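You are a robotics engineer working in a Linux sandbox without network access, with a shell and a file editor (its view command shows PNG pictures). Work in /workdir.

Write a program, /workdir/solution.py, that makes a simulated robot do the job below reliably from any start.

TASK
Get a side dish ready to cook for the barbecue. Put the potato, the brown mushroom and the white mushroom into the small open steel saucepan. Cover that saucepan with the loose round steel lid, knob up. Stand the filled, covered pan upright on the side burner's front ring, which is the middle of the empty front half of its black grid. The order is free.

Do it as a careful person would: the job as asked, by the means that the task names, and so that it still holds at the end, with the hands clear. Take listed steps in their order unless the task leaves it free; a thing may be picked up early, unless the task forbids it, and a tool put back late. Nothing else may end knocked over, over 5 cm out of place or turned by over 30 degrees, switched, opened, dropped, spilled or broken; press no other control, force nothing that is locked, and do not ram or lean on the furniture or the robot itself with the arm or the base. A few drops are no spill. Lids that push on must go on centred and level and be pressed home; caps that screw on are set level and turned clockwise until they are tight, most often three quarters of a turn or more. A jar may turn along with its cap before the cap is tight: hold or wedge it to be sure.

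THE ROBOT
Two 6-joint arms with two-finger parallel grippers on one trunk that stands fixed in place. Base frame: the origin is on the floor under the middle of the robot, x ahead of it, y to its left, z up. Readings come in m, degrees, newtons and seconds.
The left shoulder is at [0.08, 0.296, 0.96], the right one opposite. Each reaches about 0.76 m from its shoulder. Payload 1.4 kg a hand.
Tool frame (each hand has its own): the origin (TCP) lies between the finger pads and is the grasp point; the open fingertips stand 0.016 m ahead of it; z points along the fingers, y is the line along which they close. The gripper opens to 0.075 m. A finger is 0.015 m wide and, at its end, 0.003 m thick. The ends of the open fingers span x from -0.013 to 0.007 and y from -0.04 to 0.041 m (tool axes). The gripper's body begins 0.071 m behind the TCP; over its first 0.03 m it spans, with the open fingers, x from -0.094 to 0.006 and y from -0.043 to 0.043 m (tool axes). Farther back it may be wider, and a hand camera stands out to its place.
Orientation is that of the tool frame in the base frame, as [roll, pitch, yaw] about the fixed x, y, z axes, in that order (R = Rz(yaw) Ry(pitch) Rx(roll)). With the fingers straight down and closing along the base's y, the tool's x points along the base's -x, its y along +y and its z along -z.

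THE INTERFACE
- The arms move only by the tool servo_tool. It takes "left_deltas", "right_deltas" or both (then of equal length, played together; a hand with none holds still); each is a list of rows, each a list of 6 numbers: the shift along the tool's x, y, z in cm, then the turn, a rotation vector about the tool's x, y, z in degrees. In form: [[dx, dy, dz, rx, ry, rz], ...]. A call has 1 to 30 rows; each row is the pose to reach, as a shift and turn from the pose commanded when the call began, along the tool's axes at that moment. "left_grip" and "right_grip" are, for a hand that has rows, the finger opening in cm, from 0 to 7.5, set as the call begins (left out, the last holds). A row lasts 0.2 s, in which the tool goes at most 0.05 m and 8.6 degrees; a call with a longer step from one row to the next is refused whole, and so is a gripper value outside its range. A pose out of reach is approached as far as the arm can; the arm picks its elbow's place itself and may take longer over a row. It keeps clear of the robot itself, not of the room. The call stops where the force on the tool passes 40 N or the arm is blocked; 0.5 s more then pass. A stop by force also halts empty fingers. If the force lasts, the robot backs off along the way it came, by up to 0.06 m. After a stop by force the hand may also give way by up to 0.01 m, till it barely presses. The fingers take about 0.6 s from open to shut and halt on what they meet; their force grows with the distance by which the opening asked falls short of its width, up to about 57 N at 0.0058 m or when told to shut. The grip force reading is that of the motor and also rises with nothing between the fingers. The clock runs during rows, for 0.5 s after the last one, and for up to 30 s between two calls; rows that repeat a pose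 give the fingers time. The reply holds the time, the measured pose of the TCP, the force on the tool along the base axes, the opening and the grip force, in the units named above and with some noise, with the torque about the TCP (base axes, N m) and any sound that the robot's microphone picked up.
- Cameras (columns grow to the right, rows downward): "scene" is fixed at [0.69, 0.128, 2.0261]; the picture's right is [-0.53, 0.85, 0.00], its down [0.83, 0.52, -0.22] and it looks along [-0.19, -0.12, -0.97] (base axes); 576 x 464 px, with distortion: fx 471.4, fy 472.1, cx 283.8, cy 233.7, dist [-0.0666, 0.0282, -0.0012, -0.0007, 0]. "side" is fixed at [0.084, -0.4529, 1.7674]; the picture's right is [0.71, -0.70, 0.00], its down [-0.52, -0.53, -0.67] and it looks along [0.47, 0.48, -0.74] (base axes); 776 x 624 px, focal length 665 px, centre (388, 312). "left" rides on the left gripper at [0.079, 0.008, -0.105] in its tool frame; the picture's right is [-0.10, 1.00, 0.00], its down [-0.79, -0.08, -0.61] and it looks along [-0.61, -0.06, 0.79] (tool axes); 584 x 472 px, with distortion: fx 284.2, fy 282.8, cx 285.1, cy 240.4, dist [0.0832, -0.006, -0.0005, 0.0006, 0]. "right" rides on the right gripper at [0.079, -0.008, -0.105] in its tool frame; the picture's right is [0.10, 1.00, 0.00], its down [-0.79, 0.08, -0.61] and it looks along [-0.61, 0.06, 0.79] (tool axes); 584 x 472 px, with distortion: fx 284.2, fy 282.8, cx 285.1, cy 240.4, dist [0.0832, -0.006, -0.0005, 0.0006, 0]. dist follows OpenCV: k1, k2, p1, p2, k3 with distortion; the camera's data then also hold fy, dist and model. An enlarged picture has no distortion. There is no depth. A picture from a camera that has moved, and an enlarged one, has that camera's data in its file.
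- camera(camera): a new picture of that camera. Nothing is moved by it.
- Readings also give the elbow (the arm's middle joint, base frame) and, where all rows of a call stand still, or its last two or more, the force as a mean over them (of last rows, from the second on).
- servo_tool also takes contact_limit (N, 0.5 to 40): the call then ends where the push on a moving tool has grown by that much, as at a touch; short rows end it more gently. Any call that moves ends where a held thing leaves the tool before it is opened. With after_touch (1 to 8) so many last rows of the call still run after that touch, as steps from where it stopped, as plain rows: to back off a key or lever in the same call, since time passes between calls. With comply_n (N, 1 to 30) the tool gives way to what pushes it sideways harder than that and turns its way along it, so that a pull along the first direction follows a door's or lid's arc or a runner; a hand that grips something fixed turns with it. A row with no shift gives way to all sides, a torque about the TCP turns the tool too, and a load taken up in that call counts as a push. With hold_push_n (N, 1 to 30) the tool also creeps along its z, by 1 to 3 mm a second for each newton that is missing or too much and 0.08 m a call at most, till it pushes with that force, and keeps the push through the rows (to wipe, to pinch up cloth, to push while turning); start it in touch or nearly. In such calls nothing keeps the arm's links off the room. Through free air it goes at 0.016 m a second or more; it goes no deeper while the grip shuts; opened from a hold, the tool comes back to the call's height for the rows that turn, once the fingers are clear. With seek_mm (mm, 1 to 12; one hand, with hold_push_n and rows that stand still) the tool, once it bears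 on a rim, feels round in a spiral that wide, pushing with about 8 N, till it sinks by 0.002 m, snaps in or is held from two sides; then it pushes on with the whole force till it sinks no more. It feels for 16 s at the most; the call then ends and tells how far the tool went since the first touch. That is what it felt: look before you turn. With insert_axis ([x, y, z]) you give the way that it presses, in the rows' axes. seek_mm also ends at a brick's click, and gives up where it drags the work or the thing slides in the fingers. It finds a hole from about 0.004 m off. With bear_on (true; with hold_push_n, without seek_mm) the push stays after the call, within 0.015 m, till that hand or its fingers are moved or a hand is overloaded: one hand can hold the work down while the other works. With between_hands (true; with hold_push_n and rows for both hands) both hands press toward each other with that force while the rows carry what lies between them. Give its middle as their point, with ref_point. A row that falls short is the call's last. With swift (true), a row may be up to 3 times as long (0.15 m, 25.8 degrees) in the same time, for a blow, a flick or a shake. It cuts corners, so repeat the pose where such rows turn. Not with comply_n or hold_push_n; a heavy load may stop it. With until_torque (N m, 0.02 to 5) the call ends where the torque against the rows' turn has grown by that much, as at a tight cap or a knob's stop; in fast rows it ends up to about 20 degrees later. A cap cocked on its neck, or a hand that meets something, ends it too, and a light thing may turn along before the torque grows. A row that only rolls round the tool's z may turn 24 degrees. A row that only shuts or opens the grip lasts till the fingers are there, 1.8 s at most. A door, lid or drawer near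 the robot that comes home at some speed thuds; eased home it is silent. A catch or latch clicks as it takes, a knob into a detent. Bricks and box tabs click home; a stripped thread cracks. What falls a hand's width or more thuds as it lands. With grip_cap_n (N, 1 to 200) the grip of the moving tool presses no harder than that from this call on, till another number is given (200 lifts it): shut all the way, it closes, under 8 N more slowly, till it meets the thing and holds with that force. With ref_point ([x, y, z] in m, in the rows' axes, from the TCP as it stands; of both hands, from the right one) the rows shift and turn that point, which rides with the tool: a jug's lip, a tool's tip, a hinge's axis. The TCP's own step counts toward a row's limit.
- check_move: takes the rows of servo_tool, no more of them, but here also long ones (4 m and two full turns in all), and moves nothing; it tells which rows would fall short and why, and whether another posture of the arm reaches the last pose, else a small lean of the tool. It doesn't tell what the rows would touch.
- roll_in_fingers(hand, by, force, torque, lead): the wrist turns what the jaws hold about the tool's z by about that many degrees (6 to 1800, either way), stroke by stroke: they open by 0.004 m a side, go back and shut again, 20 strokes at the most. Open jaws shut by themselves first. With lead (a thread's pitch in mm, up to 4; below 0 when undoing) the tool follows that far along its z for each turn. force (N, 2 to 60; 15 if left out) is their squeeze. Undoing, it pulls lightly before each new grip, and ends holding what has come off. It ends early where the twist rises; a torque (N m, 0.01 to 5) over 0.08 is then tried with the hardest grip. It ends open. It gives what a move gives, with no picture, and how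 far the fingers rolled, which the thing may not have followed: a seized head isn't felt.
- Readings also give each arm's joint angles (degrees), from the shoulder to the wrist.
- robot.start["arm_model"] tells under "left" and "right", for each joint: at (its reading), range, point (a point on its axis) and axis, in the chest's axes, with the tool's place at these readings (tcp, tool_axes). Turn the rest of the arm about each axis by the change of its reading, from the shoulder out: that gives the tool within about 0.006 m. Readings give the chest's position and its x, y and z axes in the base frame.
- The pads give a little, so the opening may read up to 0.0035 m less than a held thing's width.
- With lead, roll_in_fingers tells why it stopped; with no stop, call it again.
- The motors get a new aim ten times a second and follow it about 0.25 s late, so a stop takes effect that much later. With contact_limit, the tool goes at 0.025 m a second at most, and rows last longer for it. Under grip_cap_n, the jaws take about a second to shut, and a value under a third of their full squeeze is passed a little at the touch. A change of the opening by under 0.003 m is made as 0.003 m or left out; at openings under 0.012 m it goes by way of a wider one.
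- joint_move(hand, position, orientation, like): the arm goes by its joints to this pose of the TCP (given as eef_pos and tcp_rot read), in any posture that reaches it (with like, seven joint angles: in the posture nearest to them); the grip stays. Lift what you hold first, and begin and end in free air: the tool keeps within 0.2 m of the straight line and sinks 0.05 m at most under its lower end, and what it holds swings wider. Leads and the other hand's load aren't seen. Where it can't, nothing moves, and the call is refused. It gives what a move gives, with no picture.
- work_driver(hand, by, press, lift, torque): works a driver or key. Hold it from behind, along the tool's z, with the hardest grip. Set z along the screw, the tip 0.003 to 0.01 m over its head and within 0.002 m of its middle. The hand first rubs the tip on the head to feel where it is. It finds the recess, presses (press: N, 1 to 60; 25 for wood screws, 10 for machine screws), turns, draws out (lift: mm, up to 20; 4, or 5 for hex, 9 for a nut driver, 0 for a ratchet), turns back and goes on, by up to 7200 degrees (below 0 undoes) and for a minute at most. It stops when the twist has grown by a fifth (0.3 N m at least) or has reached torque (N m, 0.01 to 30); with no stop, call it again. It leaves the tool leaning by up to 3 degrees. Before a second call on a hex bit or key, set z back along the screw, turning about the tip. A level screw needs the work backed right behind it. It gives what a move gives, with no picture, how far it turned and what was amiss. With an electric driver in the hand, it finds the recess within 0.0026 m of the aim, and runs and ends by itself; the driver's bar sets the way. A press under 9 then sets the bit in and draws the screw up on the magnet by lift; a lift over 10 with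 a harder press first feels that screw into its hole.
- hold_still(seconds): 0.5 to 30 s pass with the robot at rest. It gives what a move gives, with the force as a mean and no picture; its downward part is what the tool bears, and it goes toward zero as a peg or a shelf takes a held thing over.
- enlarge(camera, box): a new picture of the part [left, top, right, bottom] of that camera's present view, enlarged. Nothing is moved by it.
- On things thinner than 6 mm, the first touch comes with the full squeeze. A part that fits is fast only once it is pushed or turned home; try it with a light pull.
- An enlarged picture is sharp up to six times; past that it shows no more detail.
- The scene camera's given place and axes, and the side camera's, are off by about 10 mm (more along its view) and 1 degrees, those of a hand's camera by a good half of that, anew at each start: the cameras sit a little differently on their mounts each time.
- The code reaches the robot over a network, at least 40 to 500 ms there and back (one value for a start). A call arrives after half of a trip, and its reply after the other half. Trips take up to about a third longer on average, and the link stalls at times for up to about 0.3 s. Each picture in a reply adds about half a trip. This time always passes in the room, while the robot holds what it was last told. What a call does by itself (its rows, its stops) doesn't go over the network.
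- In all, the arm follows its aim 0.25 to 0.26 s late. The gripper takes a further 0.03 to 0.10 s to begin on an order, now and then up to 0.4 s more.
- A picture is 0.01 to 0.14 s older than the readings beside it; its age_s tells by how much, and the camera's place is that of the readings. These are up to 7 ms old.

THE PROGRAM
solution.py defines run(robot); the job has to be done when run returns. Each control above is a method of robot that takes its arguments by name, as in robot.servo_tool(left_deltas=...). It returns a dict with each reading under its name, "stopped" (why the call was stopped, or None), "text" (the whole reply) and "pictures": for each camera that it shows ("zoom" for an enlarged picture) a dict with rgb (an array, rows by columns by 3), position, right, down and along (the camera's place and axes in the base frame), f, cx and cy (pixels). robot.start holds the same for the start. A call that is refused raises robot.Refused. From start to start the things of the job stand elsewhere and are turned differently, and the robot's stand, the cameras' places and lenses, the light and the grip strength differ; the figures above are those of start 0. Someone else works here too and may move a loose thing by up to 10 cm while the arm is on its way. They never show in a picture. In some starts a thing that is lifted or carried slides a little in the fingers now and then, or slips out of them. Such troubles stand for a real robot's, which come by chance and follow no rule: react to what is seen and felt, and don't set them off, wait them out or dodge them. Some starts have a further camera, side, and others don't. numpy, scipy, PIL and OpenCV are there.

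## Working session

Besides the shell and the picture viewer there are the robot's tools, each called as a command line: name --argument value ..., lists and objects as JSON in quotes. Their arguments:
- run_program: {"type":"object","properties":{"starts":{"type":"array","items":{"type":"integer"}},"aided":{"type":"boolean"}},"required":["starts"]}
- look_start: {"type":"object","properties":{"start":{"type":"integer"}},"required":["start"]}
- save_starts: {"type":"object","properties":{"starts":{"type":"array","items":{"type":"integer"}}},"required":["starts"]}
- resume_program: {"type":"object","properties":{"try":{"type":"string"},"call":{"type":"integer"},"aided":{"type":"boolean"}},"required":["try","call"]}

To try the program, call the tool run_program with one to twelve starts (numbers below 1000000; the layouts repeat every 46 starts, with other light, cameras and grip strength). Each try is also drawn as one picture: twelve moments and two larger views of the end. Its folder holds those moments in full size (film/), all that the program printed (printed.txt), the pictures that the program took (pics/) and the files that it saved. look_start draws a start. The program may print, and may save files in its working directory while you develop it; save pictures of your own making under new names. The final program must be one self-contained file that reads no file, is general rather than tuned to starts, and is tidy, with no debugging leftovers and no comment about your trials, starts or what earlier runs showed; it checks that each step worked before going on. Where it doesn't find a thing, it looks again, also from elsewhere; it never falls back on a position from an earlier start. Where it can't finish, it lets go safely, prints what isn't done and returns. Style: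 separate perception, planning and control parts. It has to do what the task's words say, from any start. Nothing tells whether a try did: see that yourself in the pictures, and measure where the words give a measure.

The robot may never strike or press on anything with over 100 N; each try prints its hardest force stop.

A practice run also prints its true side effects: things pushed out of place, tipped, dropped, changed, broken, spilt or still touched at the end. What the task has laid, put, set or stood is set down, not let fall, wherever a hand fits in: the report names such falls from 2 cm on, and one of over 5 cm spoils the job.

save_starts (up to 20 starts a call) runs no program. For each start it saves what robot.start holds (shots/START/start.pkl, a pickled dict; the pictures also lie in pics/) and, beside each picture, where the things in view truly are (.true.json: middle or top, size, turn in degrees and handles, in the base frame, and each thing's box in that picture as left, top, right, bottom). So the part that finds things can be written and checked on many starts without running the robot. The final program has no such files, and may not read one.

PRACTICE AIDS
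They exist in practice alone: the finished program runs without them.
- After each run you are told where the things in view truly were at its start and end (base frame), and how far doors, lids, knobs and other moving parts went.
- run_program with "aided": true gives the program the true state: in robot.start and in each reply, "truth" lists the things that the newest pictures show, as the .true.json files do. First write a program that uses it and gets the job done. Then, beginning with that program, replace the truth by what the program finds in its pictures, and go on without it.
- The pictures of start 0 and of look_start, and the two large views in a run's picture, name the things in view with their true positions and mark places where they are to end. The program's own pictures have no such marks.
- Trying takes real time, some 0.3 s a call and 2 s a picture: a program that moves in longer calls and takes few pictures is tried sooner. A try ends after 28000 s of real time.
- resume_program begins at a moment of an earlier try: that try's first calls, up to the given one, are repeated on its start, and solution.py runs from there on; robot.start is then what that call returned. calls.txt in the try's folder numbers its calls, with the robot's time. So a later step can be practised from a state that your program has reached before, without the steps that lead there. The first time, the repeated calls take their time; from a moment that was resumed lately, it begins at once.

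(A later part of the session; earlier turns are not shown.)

```bash
cd /workdir && cat src/g_job.py src/f_control.py
```

```text
class Worker:
    """One hand at work: it takes things up and sets them down, guided by the cameras."""
    LOOKOUT = np.array([0, -20, 90, 82, 0, 0]) * DEG
    WORST_COST, HEAVY, SLACK = 150, 5.0, 0.45

    def __init__(self, world, hand):
        self.world, self.hand, self.arm = world, hand, world.arms[hand]
        self.way_out, self.opening, self.place_kind = None, Gripper.WIDE, None
        self.awake = self.at_rest = self.alarmed = False

    def get_ready(self):
        if not self.awake:
            self.wake()
        elif not self.at_rest:
            self.recover()

    def wake(self):
        """Brings the hand up to its lookout and calibrates its camera."""
        arm, world = self.arm, self.world
        world.calibrate_mount(self.hand, world.robot.start["pictures"][self.hand])
        if arm.pose[2, 3] < 0.97:
            arm.move(drawn_back(self.hand, arm.pose, 0.02, 0.985 - arm.pose[2, 3]), 0.12)
        self.park()
        world.calibrate_mount(self.hand, world.robot.camera(camera=self.hand)["pictures"][self.hand])
        self.awake = True

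    def way(self, start, end):
        arm, world = self.arm, self.world
        load = world.things.get(arm.load)
        return plan_way(self.hand, start, end, round(arm.opening, 2), world.standing(), load, arm.grip)[1]

    def park(self, swing=0.0):
        self.arm.bias, self.way_out, self.at_rest = np.zeros(6), None, False
        self.arm.follow(self.way(self.arm.pose, forward(self.hand, self.LOOKOUT + [swing, 0, 0, 0, 0, 0])))
        self.arm.anchor()
        self.at_rest = True

    def step_aside(self, angle):
        """Swings the arm outward about its base, so that it hides other things and sees other things."""
        arm, swing = self.arm, angle if self.hand == "left" else -angle
        if not arm.load:
            self.park(swing)
        elif arm.weight < self.HEAVY:
            base = shift(*ARM_BASE[self.hand])
            high = lifted(self.hand, arm.pose, 0.01, max(COUNTER + 0.19 - arm.pose[2, 3], 0))
            arm.move(high)
            arm.follow(base @ turn("z", np.linspace(0, swing, 12)) @ inverse(base) @ high)

    def watch(self, name, overhead=False):
        """Corrects the estimates round a thing. A doubt of the hand's camera alone is heeded once."""
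        close = self.world.look_at(name, self.hand)
        above = self.world.look_at(name, "scene") if overhead or close is False else None
        if above is False or close is False and above is None and not self.alarmed:
            self.alarmed = True
            raise Trouble(f"the {name} is not where it was")

    def revise(self, family, row):
        cost, row = replan(family, row)
        if cost > self.WORST_COST:
            raise Trouble(f"the {family.name} cannot be moved as planned")
        return row

    def go(self, pose, speed=0.05):
        self.arm.move(pose, speed)
        self.arm.settle(pose)

    def holds(self, name):
        """Whether the fingers press on something of the thing's width."""
        return 0.68 < self.arm.opening / self.world[name].width < 1.25 and self.arm.presses(self.SLACK)

    def approach(self, family, row):
        """Brings the hand to the thing in stages, with a look after each; returns the revised row."""
        arm, name = self.arm, family.name

        def stage(fraction):
            target, stand_off = family.poses(row[None])
            return between(stand_off[0], target[0], [fraction])[0]

        self.opening, self.at_rest = family.opening, False
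        arm.set_fingers(self.opening)
        way = self.way(arm.pose, stage(0))
        arm.follow(way[:max(np.argmax(norm(way[:, :3, 3] - way[-1, :3, 3]) < 0.08), 2)])
        self.watch(name, overhead=True)
        row = self.revise(family, row)
        arm.follow(self.way(arm.pose, stage(0)))
        arm.settle(stage(0))
        self.watch(name, overhead=True)
        row = self.revise(family, row)
        self.way_out = stage(0)
        for fraction in (0.5, 1):
            self.go(stage(fraction))
            self.watch(name)
        arm.settle(stage(1))
        return row

    def slide(self, slide, row):
        arm, world = self.arm, self.world
        row = self.approach(slide, row)
        pull = slide.pulls(row[None])[0]
        nip, stand_off = (poses[0] for poses in slide.poses(row[None]))
        arm.set_fingers(0, slide.SQUEEZE)
        if not 0.005 < arm.opening < 0.022:
            raise Trouble("the fingers did not close on the lid")
        world.put(world["lid"].at(pull @ world["lid"].pose), spread(10, 1, 1, 3))
        self.way_out = None
        arm.move(pull @ nip, 0.04)
        arm.set_fingers(self.opening)
        arm.move(pull @ stand_off)
        self.park()

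    def transfer(self, transfer, row):
        row, self.place_kind = self.approach(transfer, row), type(transfer.place)
        self.grip(transfer.name)
        self.deliver(transfer.place, transfer.split(row)[1])

    def deliver(self, place, row=None):
        self.at_rest = False
        self.set_down(place, self.carry_to(place, row))
        self.park()
        self.alarmed = False

    def grip(self, name):
        """Closes the fingers, which centres the thing between them."""
        arm, world, thing = self.arm, self.world, self.world[name]
        if thing.soft_width:
            arm.pinch(thing.soft_width)
        else:
            arm.set_fingers(0, thing.squeeze)
        if not self.holds(name):
            raise Trouble(f"the fingers did not close on the {name}")
        grip = inverse(arm.pose) @ thing.pose
        held_point = min(carry(grip, thing.grip_points(np.linspace(0, 1, 21))), key=norm)
        arm.grip, arm.load = shift(0, -held_point[1], 0) @ grip, name
        world.belief.reset(name, 2.5 * thing.creep)
        world.look_at(name, self.hand)

    def carry_to(self, place, row):
        """Lifts the thing and takes it to the entry of its place; a heavy one without a halt."""
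        arm, thing = self.arm, self.world[self.arm.load]
        cost, row = plan(place) if row is None else replan(place, row)
        if cost > 4:
            cost, row = min((cost, row), plan(place), key=lambda option: option[0])
        if cost > self.WORST_COST:
            raise Trouble(f"the {thing.name} cannot be set down as it is held")
        heavy = thing.weight > self.HEAVY
        clear = lifted(self.hand, arm.pose, 0.005, 0.065 if heavy else 0.035)
        way = self.way(clear, place.poses(row[None])[1][0])
        arm.weight, arm.weight_point = thing.weight, carry(arm.grip, thing.weight_point[None])[0]
        self.way_out = None
        self.world.belief.loosen(thing.name, 1.5 * thing.creep)
        arm.follow(np.vstack([between(arm.pose, clear, np.linspace(0, 0.9, 8)), way]), at_once=heavy)
        return row

    def set_down(self, place, row):
        """Lowers the thing in stages, with a look before each; a heavy one is let go only once it stands."""
        arm, world, name = self.arm, self.world, self.arm.load
        heavy = arm.weight > self.HEAVY

        def stage(fraction):
            release, entry = place.poses(row[None])
            return between(entry[0], release[0], [fraction])[0]

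        with contextlib.suppress(*[Contact] * heavy):
            for fraction in (0, 0.45, 0.75) if heavy else (0, 0.5, 0.85, 1):
                if not self.holds(name):
                    raise Trouble(f"the {name} has slipped out")
                self.watch(place.base, overhead=fraction == 0 or not isinstance(place, IntoPan))
                row = self.revise(place, row)
                self.way_out = stage(0)
                self.go(stage(fraction), 0.04)
        self.watch(place.base, overhead=not isinstance(place, IntoPan))
        if heavy:
            arm.lower_weight(stage(1))
        else:
            arm.settle(stage(1))
        self.way_out = place.exits(arm.pose, stage(0))
        self.opening = max(place.opening, arm.opening + place.LOOSENING)
        self.let_go(place.rest_level(world[name].pose))
        arm.move(self.way_out)

    def let_go(self, level):
        """Opens the fingers; the thing is expected at that level under them."""
        arm, world = self.arm, self.world
        thing = world[arm.load].tumbled()
        arm.load, arm.weight = None, 0.0
        world.put(thing.resting(*thing.position[:2], heading(thing.pose), level - thing.rest_height), thing.unrest)
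        if world.knows("saucepan"):
            world.stow_vegetables()
        arm.open_fingers(self.opening)

    def recover(self):
        """After trouble: finds out whether the hand still holds its thing, and backs away."""
        arm, world = self.arm, self.world
        if arm.load:
            thing = world[arm.load]
            arm.wait(1.5)
            if not self.holds(thing.name):
                self.let_go(world.floor_under(thing) + thing.rest_height)
        else:
            arm.relax()
            arm.open_fingers(self.opening)
        way_out, self.way_out = self.way_out, None
        if way_out is not None:
            arm.move(way_out)
        if not arm.load:
            self.park()
        self.at_rest = True

    def put_away(self):
        """Frees the hand: it sets its thing on the counter, or else lowers it where it is."""
        arm, world = self.arm, self.world
        if arm.load:
            try:
                self.deliver(OnCounter(world, self.hand, arm.load))
            except (Trouble, world.robot.Refused):
                self.recover()
        if arm.load:
            thing = world[arm.load]
            level = world.floor_under(thing) + thing.rest_height
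            arm.lower_weight(raised(arm.pose, level - thing.position[2]))
            self.way_out = arm.pose @ shift(0, 0, -0.06)
            self.let_go(level)
            self.recover()


# ----------------------------------------------------------------------------------------------
# The job
# ----------------------------------------------------------------------------------------------

class Job:
    MOST_STEPS, MOST_FAILURES = 26, 6
    GOOD_COST, FAIR_COST, POOR_COST = 4, 8, 30
    LID_REACH = 0.62

    def __init__(self, robot):
        self.world = World(robot, {hand: Arm(robot, hand) for hand in HANDS})
        self.workers = {hand: Worker(self.world, hand) for hand in HANDS}
        self.troubles = (Trouble, robot.Refused)
        self.easings = {"potato": 1, "lid": 4}

    def survey(self):
        """Finds all things; where one is not found, the arms step aside and the hands' cameras help."""
        world, fresh = self.world, not self.world.knows("saucepan")
        for thing in world.standing("side burner"):
            world.belief.loosen(thing.name, spread(2, 0, 0, 2))
        for angle in np.array([0, 25, -20]) * DEG:
            if angle:
                for worker in self.workers.values():
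                    worker.step_aside(angle)
            world.search("scene")
            if world.is_standing("saucepan"):
                world.inspect_pan()
            for hand in HANDS:
                if angle and world.unknown():
                    world.search(hand)
            if not world.unknown():
                break
        else:
            raise Trouble("not found: " + ", ".join(world.unknown()))
        verdicts = [world.look_at("saucepan", hand) for hand in HANDS if fresh]
        if False in verdicts and True not in verdicts and not world.refuted:
            world.refute("saucepan")
            raise Trouble("the hands' cameras do not see the saucepan")

    def open_steps(self):
        """What is not done yet, in order: each thing with the kind of its place.

        The pan travels without its loose lid, unless the ring is too far for the lid to be laid on there.
        """
        world = self.world
        steps = [("potato", PotatoIntoPan), ("brown mushroom", MushroomIntoPan), ("white mushroom", MushroomIntoPan),
                 ("saucepan", OnRing), ("lid", OnPan)]
        done = list(world.riders)
        if world.knows("side burner"):
            ring = world["side burner"].ring
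            if norm(ring - ARM_BASE[nearest_hand(ring)]) > self.LID_REACH:
                steps[-2:] = steps[-1], steps[-2]
            if world.is_standing("saucepan") and norm(world["saucepan"].position - ring) < 0.02:
                done.append("saucepan")
        return [(name, place_kind) for name, place_kind in steps if name not in done]

    def best_transfer(self, steps):
        """The cost, the row and the family of the best way to do one of some steps; the nearer hand comes first.

        What no hand can take all the way to the pan is laid down for the hand that is nearer to the pan.
        """
        world, options = self.world, []

        def consider(hand, name, place_kind, bearable_cost):
            if all(option[0] > bearable_cost for option in options):
                transfer = Transfer(world, hand, name, place_kind)
                options.append((*plan(transfer), transfer))

        for name, place_kind in steps:
            distances = {hand: norm(world[name].position - ARM_BASE[hand]) for hand in HANDS}
            for rank, hand in enumerate(sorted(HANDS, key=distances.get)):
                if rank == 0 or distances[hand] < 0.8:
                    consider(hand, name, place_kind, self.GOOD_COST)
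        for name, _ in steps:
            giver = nearest_hand(world[name].position)
            if giver != nearest_hand(world["saucepan"].position):
                consider(giver, name, ForOtherHand, self.POOR_COST)
        return min(options, key=lambda option: option[0])

    def ease(self, name, hand, cost):
        """Slides a far lid nearer, or lays an awkward potato better; tells whether it did."""
        worker = self.workers[hand]
        if not self.easings.get(name) or self.world.floor_under(self.world[name]) > COUNTER:
            return False
        if name == "lid" and cost > self.GOOD_COST:
            family, act = Slide(self.world, hand), worker.slide
        elif name == "potato" and cost > self.FAIR_COST:
            family, act = Transfer(self.world, hand, name, OnCounter), worker.transfer
        else:
            return False
        easing_cost, row = plan(family)
        if easing_cost < cost:
            act(family, row)
            self.easings[name] -= 1
        return easing_cost < cost

    def do_next(self, steps):
        for hand, worker in self.workers.items():
            name = worker.arm.load
            if name:
                return worker.deliver(worker.place_kind(self.world, hand, name))
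        cost, row, transfer = self.best_transfer([step for step in steps if step[1] is steps[0][1]])
        if not self.ease(transfer.name, transfer.hand, cost):
            if cost > Worker.WORST_COST:
                raise Trouble(f"the {transfer.name} is out of reach")
            self.workers[transfer.hand].transfer(transfer, row)

    def run(self):
        failures = 0
        for _ in range(self.MOST_STEPS):
            try:
                for worker in self.workers.values():
                    worker.get_ready()
                self.survey()
                if not self.open_steps():
                    print("Done: the filled and covered saucepan stands on the front ring.")
                    return
                self.do_next(self.open_steps())
                failures = 0
            except self.troubles as trouble:
                print(f"Trouble: {trouble}.")
                failures += 1
            if failures == self.MOST_FAILURES:
                break
        self.give_up()

    def give_up(self):
        for worker in self.workers.values():
            for action in (worker.get_ready, worker.put_away):
                try:
                    action()
                except self.troubles as trouble:
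                    print(f"Trouble: {trouble}.")
        for name, place_kind in self.open_steps():
            print(f"Not done: the {name} is not {place_kind.words}.")


def run(robot):
    Job(robot).run()


# ----------------------------------------------------------------------------------------------
# Control: an arm that follows poses, allowing for its joint errors, friction and sag
# ----------------------------------------------------------------------------------------------

class Arm:
    """Joints are as read; with offsets added they are the true ones, and bias is what the command adds."""
    MOST_ROWS, MOST_BIAS = 30, 18 * MM

    def __init__(self, robot, hand):
        self.robot, self.hand = robot, hand
        self.offsets, self.bias = np.zeros(6), np.zeros(6)
        self.load = self.grip = None
        self.weight, self.weight_point = 0.0, np.zeros(3)
        self.note(robot.start)
        self.command = self.joints

    def note(self, reply):
        self.reading = shift(*reply[f"{self.hand}_eef_pos"])
        self.reading[:3, :3] = Rotation.from_euler("xyz", reply[f"{self.hand}_tcp_rot"], degrees=True).as_matrix()
        self.joints = solve_joints(self.hand, self.reading, least_bend=0)[0]
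        self.opening, self.pressure = reply[f"{self.hand}_gripper_width"], reply[f"{self.hand}_grip_force"]
        self.posture = reply[f"{self.hand}_joint angles"]

    @property
    def pose(self):
        return forward(self.hand, self.joints + self.offsets)

    def commands_for(self, poses):
        joints = solve_joints(self.hand, poses)[0] - self.offsets
        commands = joints - sag(self.hand, joints, self.weight_point, self.weight) + self.bias
        return np.clip(commands, JOINT_LOW + 1.5 * DEG, JOINT_HIGH - 1.5 * DEG)

    def send(self, commands, opening=None, **options):
        """One call that runs through joint commands."""
        relative = inverse(forward(self.hand, self.command)) @ forward(self.hand, commands)
        turns = Rotation.from_matrix(relative[:, :3, :3]).as_rotvec(degrees=True)
        options[f"{self.hand}_deltas"] = np.column_stack([100 * relative[:, :3, 3], turns]).tolist()
        if opening is not None:
            options[f"{self.hand}_grip"] = float(np.clip(100 * opening, 0, 7.5))
        reply = self.robot.servo_tool(**options)
        self.note(reply)
        if reply["stopped"] or "out of reach" in reply["text"]:
            self.bias = np.zeros(6)
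            self.command = self.commands_for(self.pose)
            self.anchor()
            raise Contact(f"the {self.hand} arm was stopped")
        self.command = commands[-1]

    def follow(self, poses, speed=0.11, at_once=False):
        """Moves smoothly through true poses at up to that speed, or at once: in a single call."""
        way = np.vstack([np.linspace(self.command, self.commands_for(poses[0]), 8), self.commands_for(poses[1:])])
        frames = forward(self.hand, way)
        steps = np.array([change_between(*pair) for pair in zip(frames, frames[1:])])
        rows = np.r_[0, np.cumsum(np.maximum(norm(steps[:, :3]), 0.25 * norm(steps[:, 3:])) / (0.2 * speed) + 1e-6)]
        calls = 1 if at_once else int(np.ceil(rows[-1] / 22))
        count = min(int(np.ceil(1.25 * rows[-1] / calls)) + 2, self.MOST_ROWS)
        paces = np.minimum(np.minimum(np.arange(count), np.arange(count)[::-1]) + 0.7, 0.2 * count + 1)
        for call in range(calls):
            stops = (call + np.cumsum(paces) / paces.sum()) / calls * rows[-1]
            self.send(resampled(way, np.interp(stops, rows, np.arange(len(way)))))

    def move(self, pose, speed=0.06):
        self.follow(between(self.pose, pose, np.linspace(0, 1, 12)), speed)

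    def settle(self, pose, tolerance=2 * MM, tries=3):
        """Adds to the command until the hand rests at the pose, unless something is in its way."""
        for _ in range(tries):
            start, error = self.pose, change_between(self.pose, pose)[:3]
            if gap_between(start, pose) < tolerance:
                break
            missing = solve_joints(self.hand, pose)[0] - self.joints - self.offsets
            bias = self.bias + self.command + 0.8 * missing - self.commands_for(pose)
            size = gap_between(self.reading, forward(self.hand, self.joints + bias))
            self.bias = bias * self.MOST_BIAS / max(size, self.MOST_BIAS)
            self.send(np.linspace(self.command, self.commands_for(pose), 4)[1:])
            if norm(error) > 0.011 and change_between(start, self.pose)[:3] @ unit(error) < 0.0015:
                self.relax(self.weight)
                raise Contact(f"the {self.hand} hand has met something")

    def relax(self, weight=0.0):
        """Takes away all push and pull but that for a weight, so that the hand stays where it is."""
        self.weight, self.bias = weight, np.zeros(6)
        self.move(self.pose, 0.03)

    def lower_weight(self, pose):
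        """Goes down to a pose, or as far as the load lets it, and leaves the weight to what is under it."""
        self.weight, self.bias = 0.0, np.zeros(6)
        with contextlib.suppress(Contact):
            self.move(pose, 0.02)
            self.relax()

    def set_fingers(self, opening, force=200.0):
        """The next move begins without bias. A stop does no harm here, since the arm is to stand still anyway."""
        self.bias = np.zeros(6)
        with contextlib.suppress(Contact):
            self.send(self.command[None], opening, grip_cap_n=force)

    def open_fingers(self, opening):
        """Gives the order again where a stop has halted the fingers."""
        enough = min(self.opening, opening - 5 * MM) + 2 * MM
        for _ in range(3):
            self.set_fingers(opening)
            if self.opening > enough:
                break

    def wait(self, seconds=0.5):
        self.note(self.robot.hold_still(seconds=seconds))

    def presses(self, force):
        """Whether the fingers press harder than that; a reading that is near it is taken thrice."""
        readings = [self.pressure]
        while abs(readings[0] - force) < 0.7 and len(readings) < 3:
            self.wait()
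            readings.append(self.pressure)
        return np.mean(readings) > force

    def pinch(self, width):
        """Closes lightly on a soft thing that is at most so wide, in tries that each end a little narrower.

        A fine order given in touch can squeeze hard, so each try opens first and ends with the smallest step.
        """
        free = width
        while free > 0.7 * width:
            self.set_fingers(free + 6.5 * MM)
            self.set_fingers(free + 2 * MM)
            self.set_fingers(self.opening - 2.2 * MM)
            if self.presses(1.5):
                break
            free = min(free - 0.2 * MM, self.opening)

    def anchor(self):
        """Makes the robot's commanded pose equal to the one kept here, with the elbow bent the same way."""
        pose = forward(self.hand, self.command)
        angles = Rotation.from_matrix(pose[:3, :3]).as_euler("xyz", degrees=True)
        posture = [*self.posture[:3], float(self.command[2] / DEG), *self.posture[4:]]
        try:
            self.note(self.robot.joint_move(hand=self.hand, position=pose[:3, 3].tolist(),
                                            orientation=angles.tolist(), like=posture))
        except self.robot.Refused:
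            self.command = self.joints
```

```bash
cd /workdir && cat src/d_world.py
```

```text
# ----------------------------------------------------------------------------------------------
# Perception: where the things and the hands are
# ----------------------------------------------------------------------------------------------

class Belief:
    """The joint covariance of six error terms for each camera, arm and thing."""

    def __init__(self, names):
        self.slots = {name: 6 * k + np.arange(6) for k, name in enumerate(names)}
        self.covariance = np.eye(6 * len(names))

    def rows(self, names):
        return np.concatenate([self.slots[name] for name in names])

    def of(self, names):
        return self.covariance[np.ix_(self.rows(names), self.rows(names))]

    def loosen(self, name, deviations):
        self.covariance[self.slots[name], self.slots[name]] += np.square(deviations)

    def reset(self, name, deviations):
        self.covariance[self.slots[name]] = self.covariance[:, self.slots[name]] = 0
        self.loosen(name, deviations)

    def absorb(self, names, fit):
        """Takes in a fit of some errors and returns what follows from it for all of them."""
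        prior = self.of(names)
        gain = np.linalg.solve(prior, self.covariance[self.rows(names)]).T
        self.covariance -= gain @ (prior - fit.covariance) @ gain.T
        changes = gain @ fit.parameters
        return {name: changes[slot] for name, slot in self.slots.items()}


class World:
    """The best estimate of the things' poses, of the arms' joint errors and of the cameras' mounts.

    Riders are the things in the pan and the lid that closes it; their poses are kept in the pan's frame.
    """
    JOINT_ERROR = np.array([0.6, 1.2, 1.6, 2.2, 2.0, 2.2]) * DEG
    JOINT_PLAY = np.array([0.3, 0.4, 0.6, 0.6, 0.5, 0.5]) * DEG
    WORK_AREA, JUST_FOUND = ((0.3, -0.8), (1.1, 0.7)), spread(50, 0.5, 0.2, 5)
    LEAST_SEEN, FOUND_SUPPORT = 20, 0.55
    LEAST_SUPPORT = {"scene": 0.40, "left": 0.35, "right": 0.35}

    def __init__(self, robot, arms):
        self.robot, self.arms, self.things = robot, arms, make_things()
        self.belief = Belief(["scene", *HANDS, *self.things])
        self.belief.reset("scene", spread(10, 16, 0.8, 0.8))
        self.scene = Picture.from_reply(robot.start["pictures"]["scene"])
        self.mounts, self.last_joints, self.riders, self.refuted = {}, {}, {}, []
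        for hand in HANDS:
            self.belief.reset(hand, self.JOINT_ERROR)

    def __getitem__(self, name):
        if name in self.riders:
            return self.things[name].at(self["saucepan"].pose @ self.riders[name])
        for arm in self.arms.values():
            if arm.load == name:
                return self.things[name].at(arm.pose @ arm.grip)
        return self.things[name]

    def knows(self, name):
        """Whether a thing has a known place of its own."""
        return self.things[name].pose is not None

    def unknown(self):
        return [name for name in self.things if not self.knows(name) and name not in self.riders]

    def is_standing(self, name):
        return self.knows(name) and all(arm.load != name for arm in self.arms.values())

    def contents(self):
        return [self[name] for name in self.riders if name != "lid"]

    def standing(self, *without):
        """The things whose places are known and that no hand holds."""
        names = [name for name in self.things if self.is_standing(name) and name not in without]
        return [self[name] for name in names] + (self.contents() if "saucepan" in names else [])

    def floor_under(self, thing):
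        """The level at which a thing would come to rest if it were let go."""
        if thing.name != "saucepan" and self.knows("saucepan") and self["saucepan"].holds(thing):
            return self["saucepan"].position[2] + (Pan.HEIGHT if thing.name == "lid" else Pan.FLOOR)
        return self["side burner"].floor_under(thing.position)

    def room_for(self, thing, poses):
        """How far a thing at these poses on the counter would be from the other things and from the edges."""
        points = carry(poses, thing.hull)
        return np.minimum(clearance(points, self.standing(thing.name, "side burner")),
                          self["side burner"].from_edges(points).min(axis=-1))

    def put(self, thing, deviations):
        self.forget(thing.name)
        self.things[thing.name] = thing
        self.belief.reset(thing.name, deviations)

    def forget(self, name):
        self.things[name] = self.things[name].at(None)
        self.riders.pop(name, None)
        if name == "lid":
            self.things["saucepan"].lid = None

    def refute(self, name):
        """Forgets a thing's place, and holds it against finding the thing there again."""
        self.refuted.append(self[name])
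        self.forget(name)

    def stow(self, thing):
        """From now on the thing goes wherever the pan goes."""
        self.forget(thing.name)
        self.riders[thing.name] = inverse(self["saucepan"].pose) @ thing.pose
        if thing.name == "lid":
            self.things["saucepan"].lid = thing.at(self.riders["lid"])

    def stow_vegetables(self):
        for name, thing in list(self.things.items()):
            if isinstance(thing, Vegetable) and self.is_standing(name) and self["saucepan"].holds(thing):
                self.stow(thing)

    def calibrate_mount(self, hand, data):
        """Finds the camera's true place on the hand from the outline of the fingers; the best result is kept."""
        arm, picture = self.arms[hand], Picture.from_reply(data)
        nominal = inverse(arm.reading) @ picture.pose
        fitter = OutlineFit(picture, [Fingers(arm.opening)], lambda change: [inverse(nudged(nominal, change))],
                            np.diag(spread(5, 5, 0.5, 0.5) ** 2))
        along = np.r_[nominal[:3, 2], 0, 0, 0]
        fit = max((fitter.search(start=depth * MM * along) for depth in (-10, 0, 10)), key=lambda fit: fit.score)
        if fit.support[0] > self.mounts.get(hand, (None, -1))[1]:
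            self.mounts[hand] = nudged(nominal, fit.parameters), fit.support[0]

    def eye(self, camera):
        return self.scene.pose if camera == "scene" else self.arms[camera].pose @ self.mounts[camera][0]

    def take(self, camera, around=None, half_width=0.17):
        """A new picture, enlarged round a point if one is given, with its camera's best known pose."""
        if around is None:
            picture = Picture.from_reply(self.robot.camera(camera=camera)["pictures"][camera])
        else:
            half = half_width * self.scene.focal[0] / norm(around - self.scene.pose[:3, 3])
            middle = np.clip(self.scene.project(around), half, self.scene.size - half)
            box = [int(edge) for edge in (*(middle - half), *(middle + half))]
            picture = Picture.from_reply(self.robot.enlarge(camera=camera, box=box)["pictures"]["zoom"])
        picture.pose = self.eye(camera)
        for hand, arm in self.arms.items():
            for part in Gripper.convex_parts(arm.opening):
                picture.hide(carry(arm.pose, part), 2 * MM if hand == camera else 6 * MM)
            if hand != camera:
                centres, radii = Gripper.body_balls()
                balls = [*zip(carry(arm.pose, centres), radii), *zip(*arm_balls(hand, arm.joints + arm.offsets))]
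                for centre, radius in balls:
                    picture.hide(centre[None], radius + 6 * MM)
        return picture

    def fit(self, picture, camera, names, screens):
        """The errors of a camera, of the arms and of things that best explain a picture; and their names."""
        holders = {arm.load: hand for hand, arm in self.arms.items() if arm.load in names}
        hands = [hand for hand in HANDS if hand == camera or hand in holders.values()]
        slots = ["scene"] * (camera == "scene") + hands + names

        def placing(errors):
            errors = dict(zip(slots, errors.reshape(-1, 6)))
            tools = {hand: forward(hand, self.arms[hand].joints + self.arms[hand].offsets + errors[hand])
                     for hand in hands}
            eye = inverse(nudged(picture.pose, errors[camera]) if camera == "scene"
                          else tools[camera] @ self.mounts[camera][0])
            return [eye @ (tools[holders[name]] @ slipped(self.arms[holders[name]].grip, errors[name])
                           if name in holders else nudged(self.things[name].pose, errors[name])) for name in names]

        things, screens = [self.things[name] for name in names], [self[name] for name in screens]
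        return OutlineFit(picture, things, placing, self.belief.of(slots), screens).search(), slots

    def match(self, picture, camera, least_supports, screens):
        """Tells of each thing in good view whether it is near its place; if all are, the fit is taken in."""
        names = list(least_supports)
        fit, slots = self.fit(picture, camera, names, [name for name in screens if name not in names])
        verdicts = {name: bool(support >= least_supports[name])
                    for name, seen, support in zip(names, fit.seen, fit.support) if seen >= self.LEAST_SEEN}
        if all(verdicts.values()):
            self.apply(self.belief.absorb(slots, fit))
            picture.pose = self.eye(camera)
        return verdicts

    def seek(self, picture, camera, name, screens):
        """The verdict on a thing that fits poorly; a wider search is taken in where it does clearly better."""
        near_support = self.fit(picture, camera, [name], [other for other in screens if other != name])[0].support[0]
        firm = self.belief.covariance.copy()
        self.belief.loosen(name, spread(10, 3, 3, 10) if self.is_standing(name) else 5 * self[name].creep)
        if camera in HANDS:
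            self.belief.loosen(camera, self.JOINT_ERROR / 2)
        if self.match(picture, camera, {name: max(self.FOUND_SUPPORT, near_support + 0.15)}, screens).get(name):
            return True
        self.belief.covariance = firm
        return self.match(picture, camera, {name: self.LEAST_SUPPORT[camera]}, screens).get(name)

    def correct(self, picture, camera, names, sought):
        """Corrects the estimates by a picture and gives the verdicts; more is asked of sought things."""
        for hand, arm in self.arms.items():
            travel = np.abs(arm.joints - self.last_joints.get(hand, 0)).max()
            self.last_joints[hand] = arm.joints
            self.belief.loosen(hand, self.JOINT_PLAY * np.clip(travel / (15 * DEG), 0.4 * (hand == camera), 1.3))
            if arm.load:
                self.belief.loosen(arm.load, self[arm.load].creep)
        names = [name for name in names if self.knows(name) and picture.shows(picture.outline(self[name])[0]).any()]
        for name in names:
            self.belief.loosen(name, spread(0.5, 0, 0, 0.2))
        asked = {name: self.FOUND_SUPPORT if name in sought else self.LEAST_SUPPORT[camera] for name in names}
        verdicts = {}
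        while asked and not all((verdicts := self.match(picture, camera, asked, names)).values()):
            asked = {name: support for name, support in asked.items() if verdicts.get(name, True)}
        for name in names:
            if name not in asked:
                verdicts[name] = name in sought and self.seek(picture, camera, name, names)
        return verdicts

    def apply(self, changes):
        self.scene.pose = nudged(self.scene.pose, changes["scene"])
        for name, thing in self.things.items():
            if self.knows(name):
                self.things[name] = thing.at(nudged(thing.pose, changes[name]))
        for hand, arm in self.arms.items():
            arm.offsets = arm.offsets + changes[hand]
            if arm.load:
                arm.grip = slipped(arm.grip, changes[arm.load])

    def look_at(self, name, camera):
        """Looks at a thing and its neighbours. Tells whether it is still there, or None if it is out of sight."""
        spot, sought = self[name].spot, [name] + [arm.load for arm in self.arms.values()]
        names = [other for other in self.things if self.knows(other) and (
            camera == "scene" if other == "side burner" else other in sought or norm(self[other].position - spot) < 0.2)]
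        return self.correct(self.take(camera, spot if camera == "scene" else None), camera, names, sought).get(name)

    def find_burner(self, picture, camera):
        view = picture.from_above(*self.WORK_AREA, 1.5 * MM)
        for place in likely_places(view, self.things["side burner"], lambda place: True, 1):
            support, burner = fit_place(picture, at_front_end(picture, fit_place(picture, place)[1]))
            if support > self.FOUND_SUPPORT:
                self.put(burner, self.JUST_FOUND)
                self.match(picture, camera, {"side burner": 0}, [])

    def find(self, picture):
        """Searches a picture for loose things whose places are not known, and enters those that it finds."""
        view = picture.from_above(*self.WORK_AREA, 1.5 * MM)
        burner, others = self["side burner"], self.standing("side burner")

        def allowed(place):
            return (burner.is_work_area(place.position) and place.shows_in(picture)
                    and not any(place.overlaps(other) for other in others))

        def rated(place):
            """Any outline finds some edges on the grid."""
            floor = burner.floor_under(place.position)
            merit, place = rate_place(picture, view, place, floor, others)
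            refuted = any(old.name == place.name and norm(old.position - place.position) < 0.03 for old in self.refuted)
            return merit - 0.15 * (floor > COUNTER) - 0.1 * refuted, place

        options = []
        for name in self.unknown():
            fits = map(rated, likely_places(view, self.things[name], allowed, 6 if name == "saucepan" else 3))
            options.append([(0, None)] + [(merit, place) for merit, place in fits if merit > self.FOUND_SUPPORT])
        for choice in sorted(itertools.product(*options), key=lambda choice: -sum(merit for merit, _ in choice)):
            places = [place for _, place in choice if place]
            if not any(one.overlaps(other) for one, other in itertools.combinations(places, 2)):
                for place in places:
                    self.put(place, self.JUST_FOUND)
                return

    def check_handle(self, picture):
        """Turns the pan to where its handle shows; the farther that is, the clearer it has to show."""
        merit, pan = along_handle(picture, self["saucepan"])
        angle = abs(wrap(heading(pan.pose) - heading(self["saucepan"].pose)))
        if angle > 3 * DEG and merit > (0.12 if angle < 20 * DEG else 0.2):
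            self.things["saucepan"] = pan
            self.belief.loosen("saucepan", spread(2, 0, 0, 1))

    def search(self, camera):
        """Checks the known things in a new picture and searches it for the others."""
        picture, names = self.take(camera), list(self.things)
        if camera == "scene":
            for name, there in self.correct(picture, camera, names, names).items():
                if not there and name != "side burner" and self.is_standing(name):
                    self.refute(name)
            if self.is_standing("saucepan"):
                self.check_handle(picture)
        if not self.knows("side burner"):
            self.find_burner(picture, camera)
        if self.knows("side burner") and self.unknown():
            self.find(picture)
            if not self.knows("saucepan") and "lid" in self.riders:
                self.forget("lid")
                self.find(picture)
            self.correct(picture, camera, names if camera == "scene" else names[1:], names)

    def inspect_pan(self):
        """Looks closely from above, to see how the lid sits on the pan or else what lies in it."""
        laid_on = self.is_standing("lid") and self["saucepan"].holds(self["lid"])
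        covered = laid_on or "lid" in self.riders
        expected = [] if covered else self.contents()
        for thing in expected:
            self.put(thing, thing.unrest)
        picture, names = self.take("scene", self["saucepan"].position), list(self.things)
        verdicts = self.correct(picture, "scene", names, names)
        unseen = [thing for thing in expected if verdicts.get(thing.name) is False]
        if covered and any(thing.brown and thing.shows_in(picture) for thing in self.contents()):
            self.forget("lid")
        elif laid_on and self["saucepan"].is_closed_by(self["lid"]):
            self.stow(self["lid"])
        for thing in unseen:
            self.forget(thing.name)
        if self.unknown():
            self.find(self.take("scene"))
        for thing in unseen:
            if not self.knows(thing.name):
                self.stow(thing)
        self.stow_vegetables()
        if verdicts.get("saucepan") is False:
            self.refute("saucepan")
```

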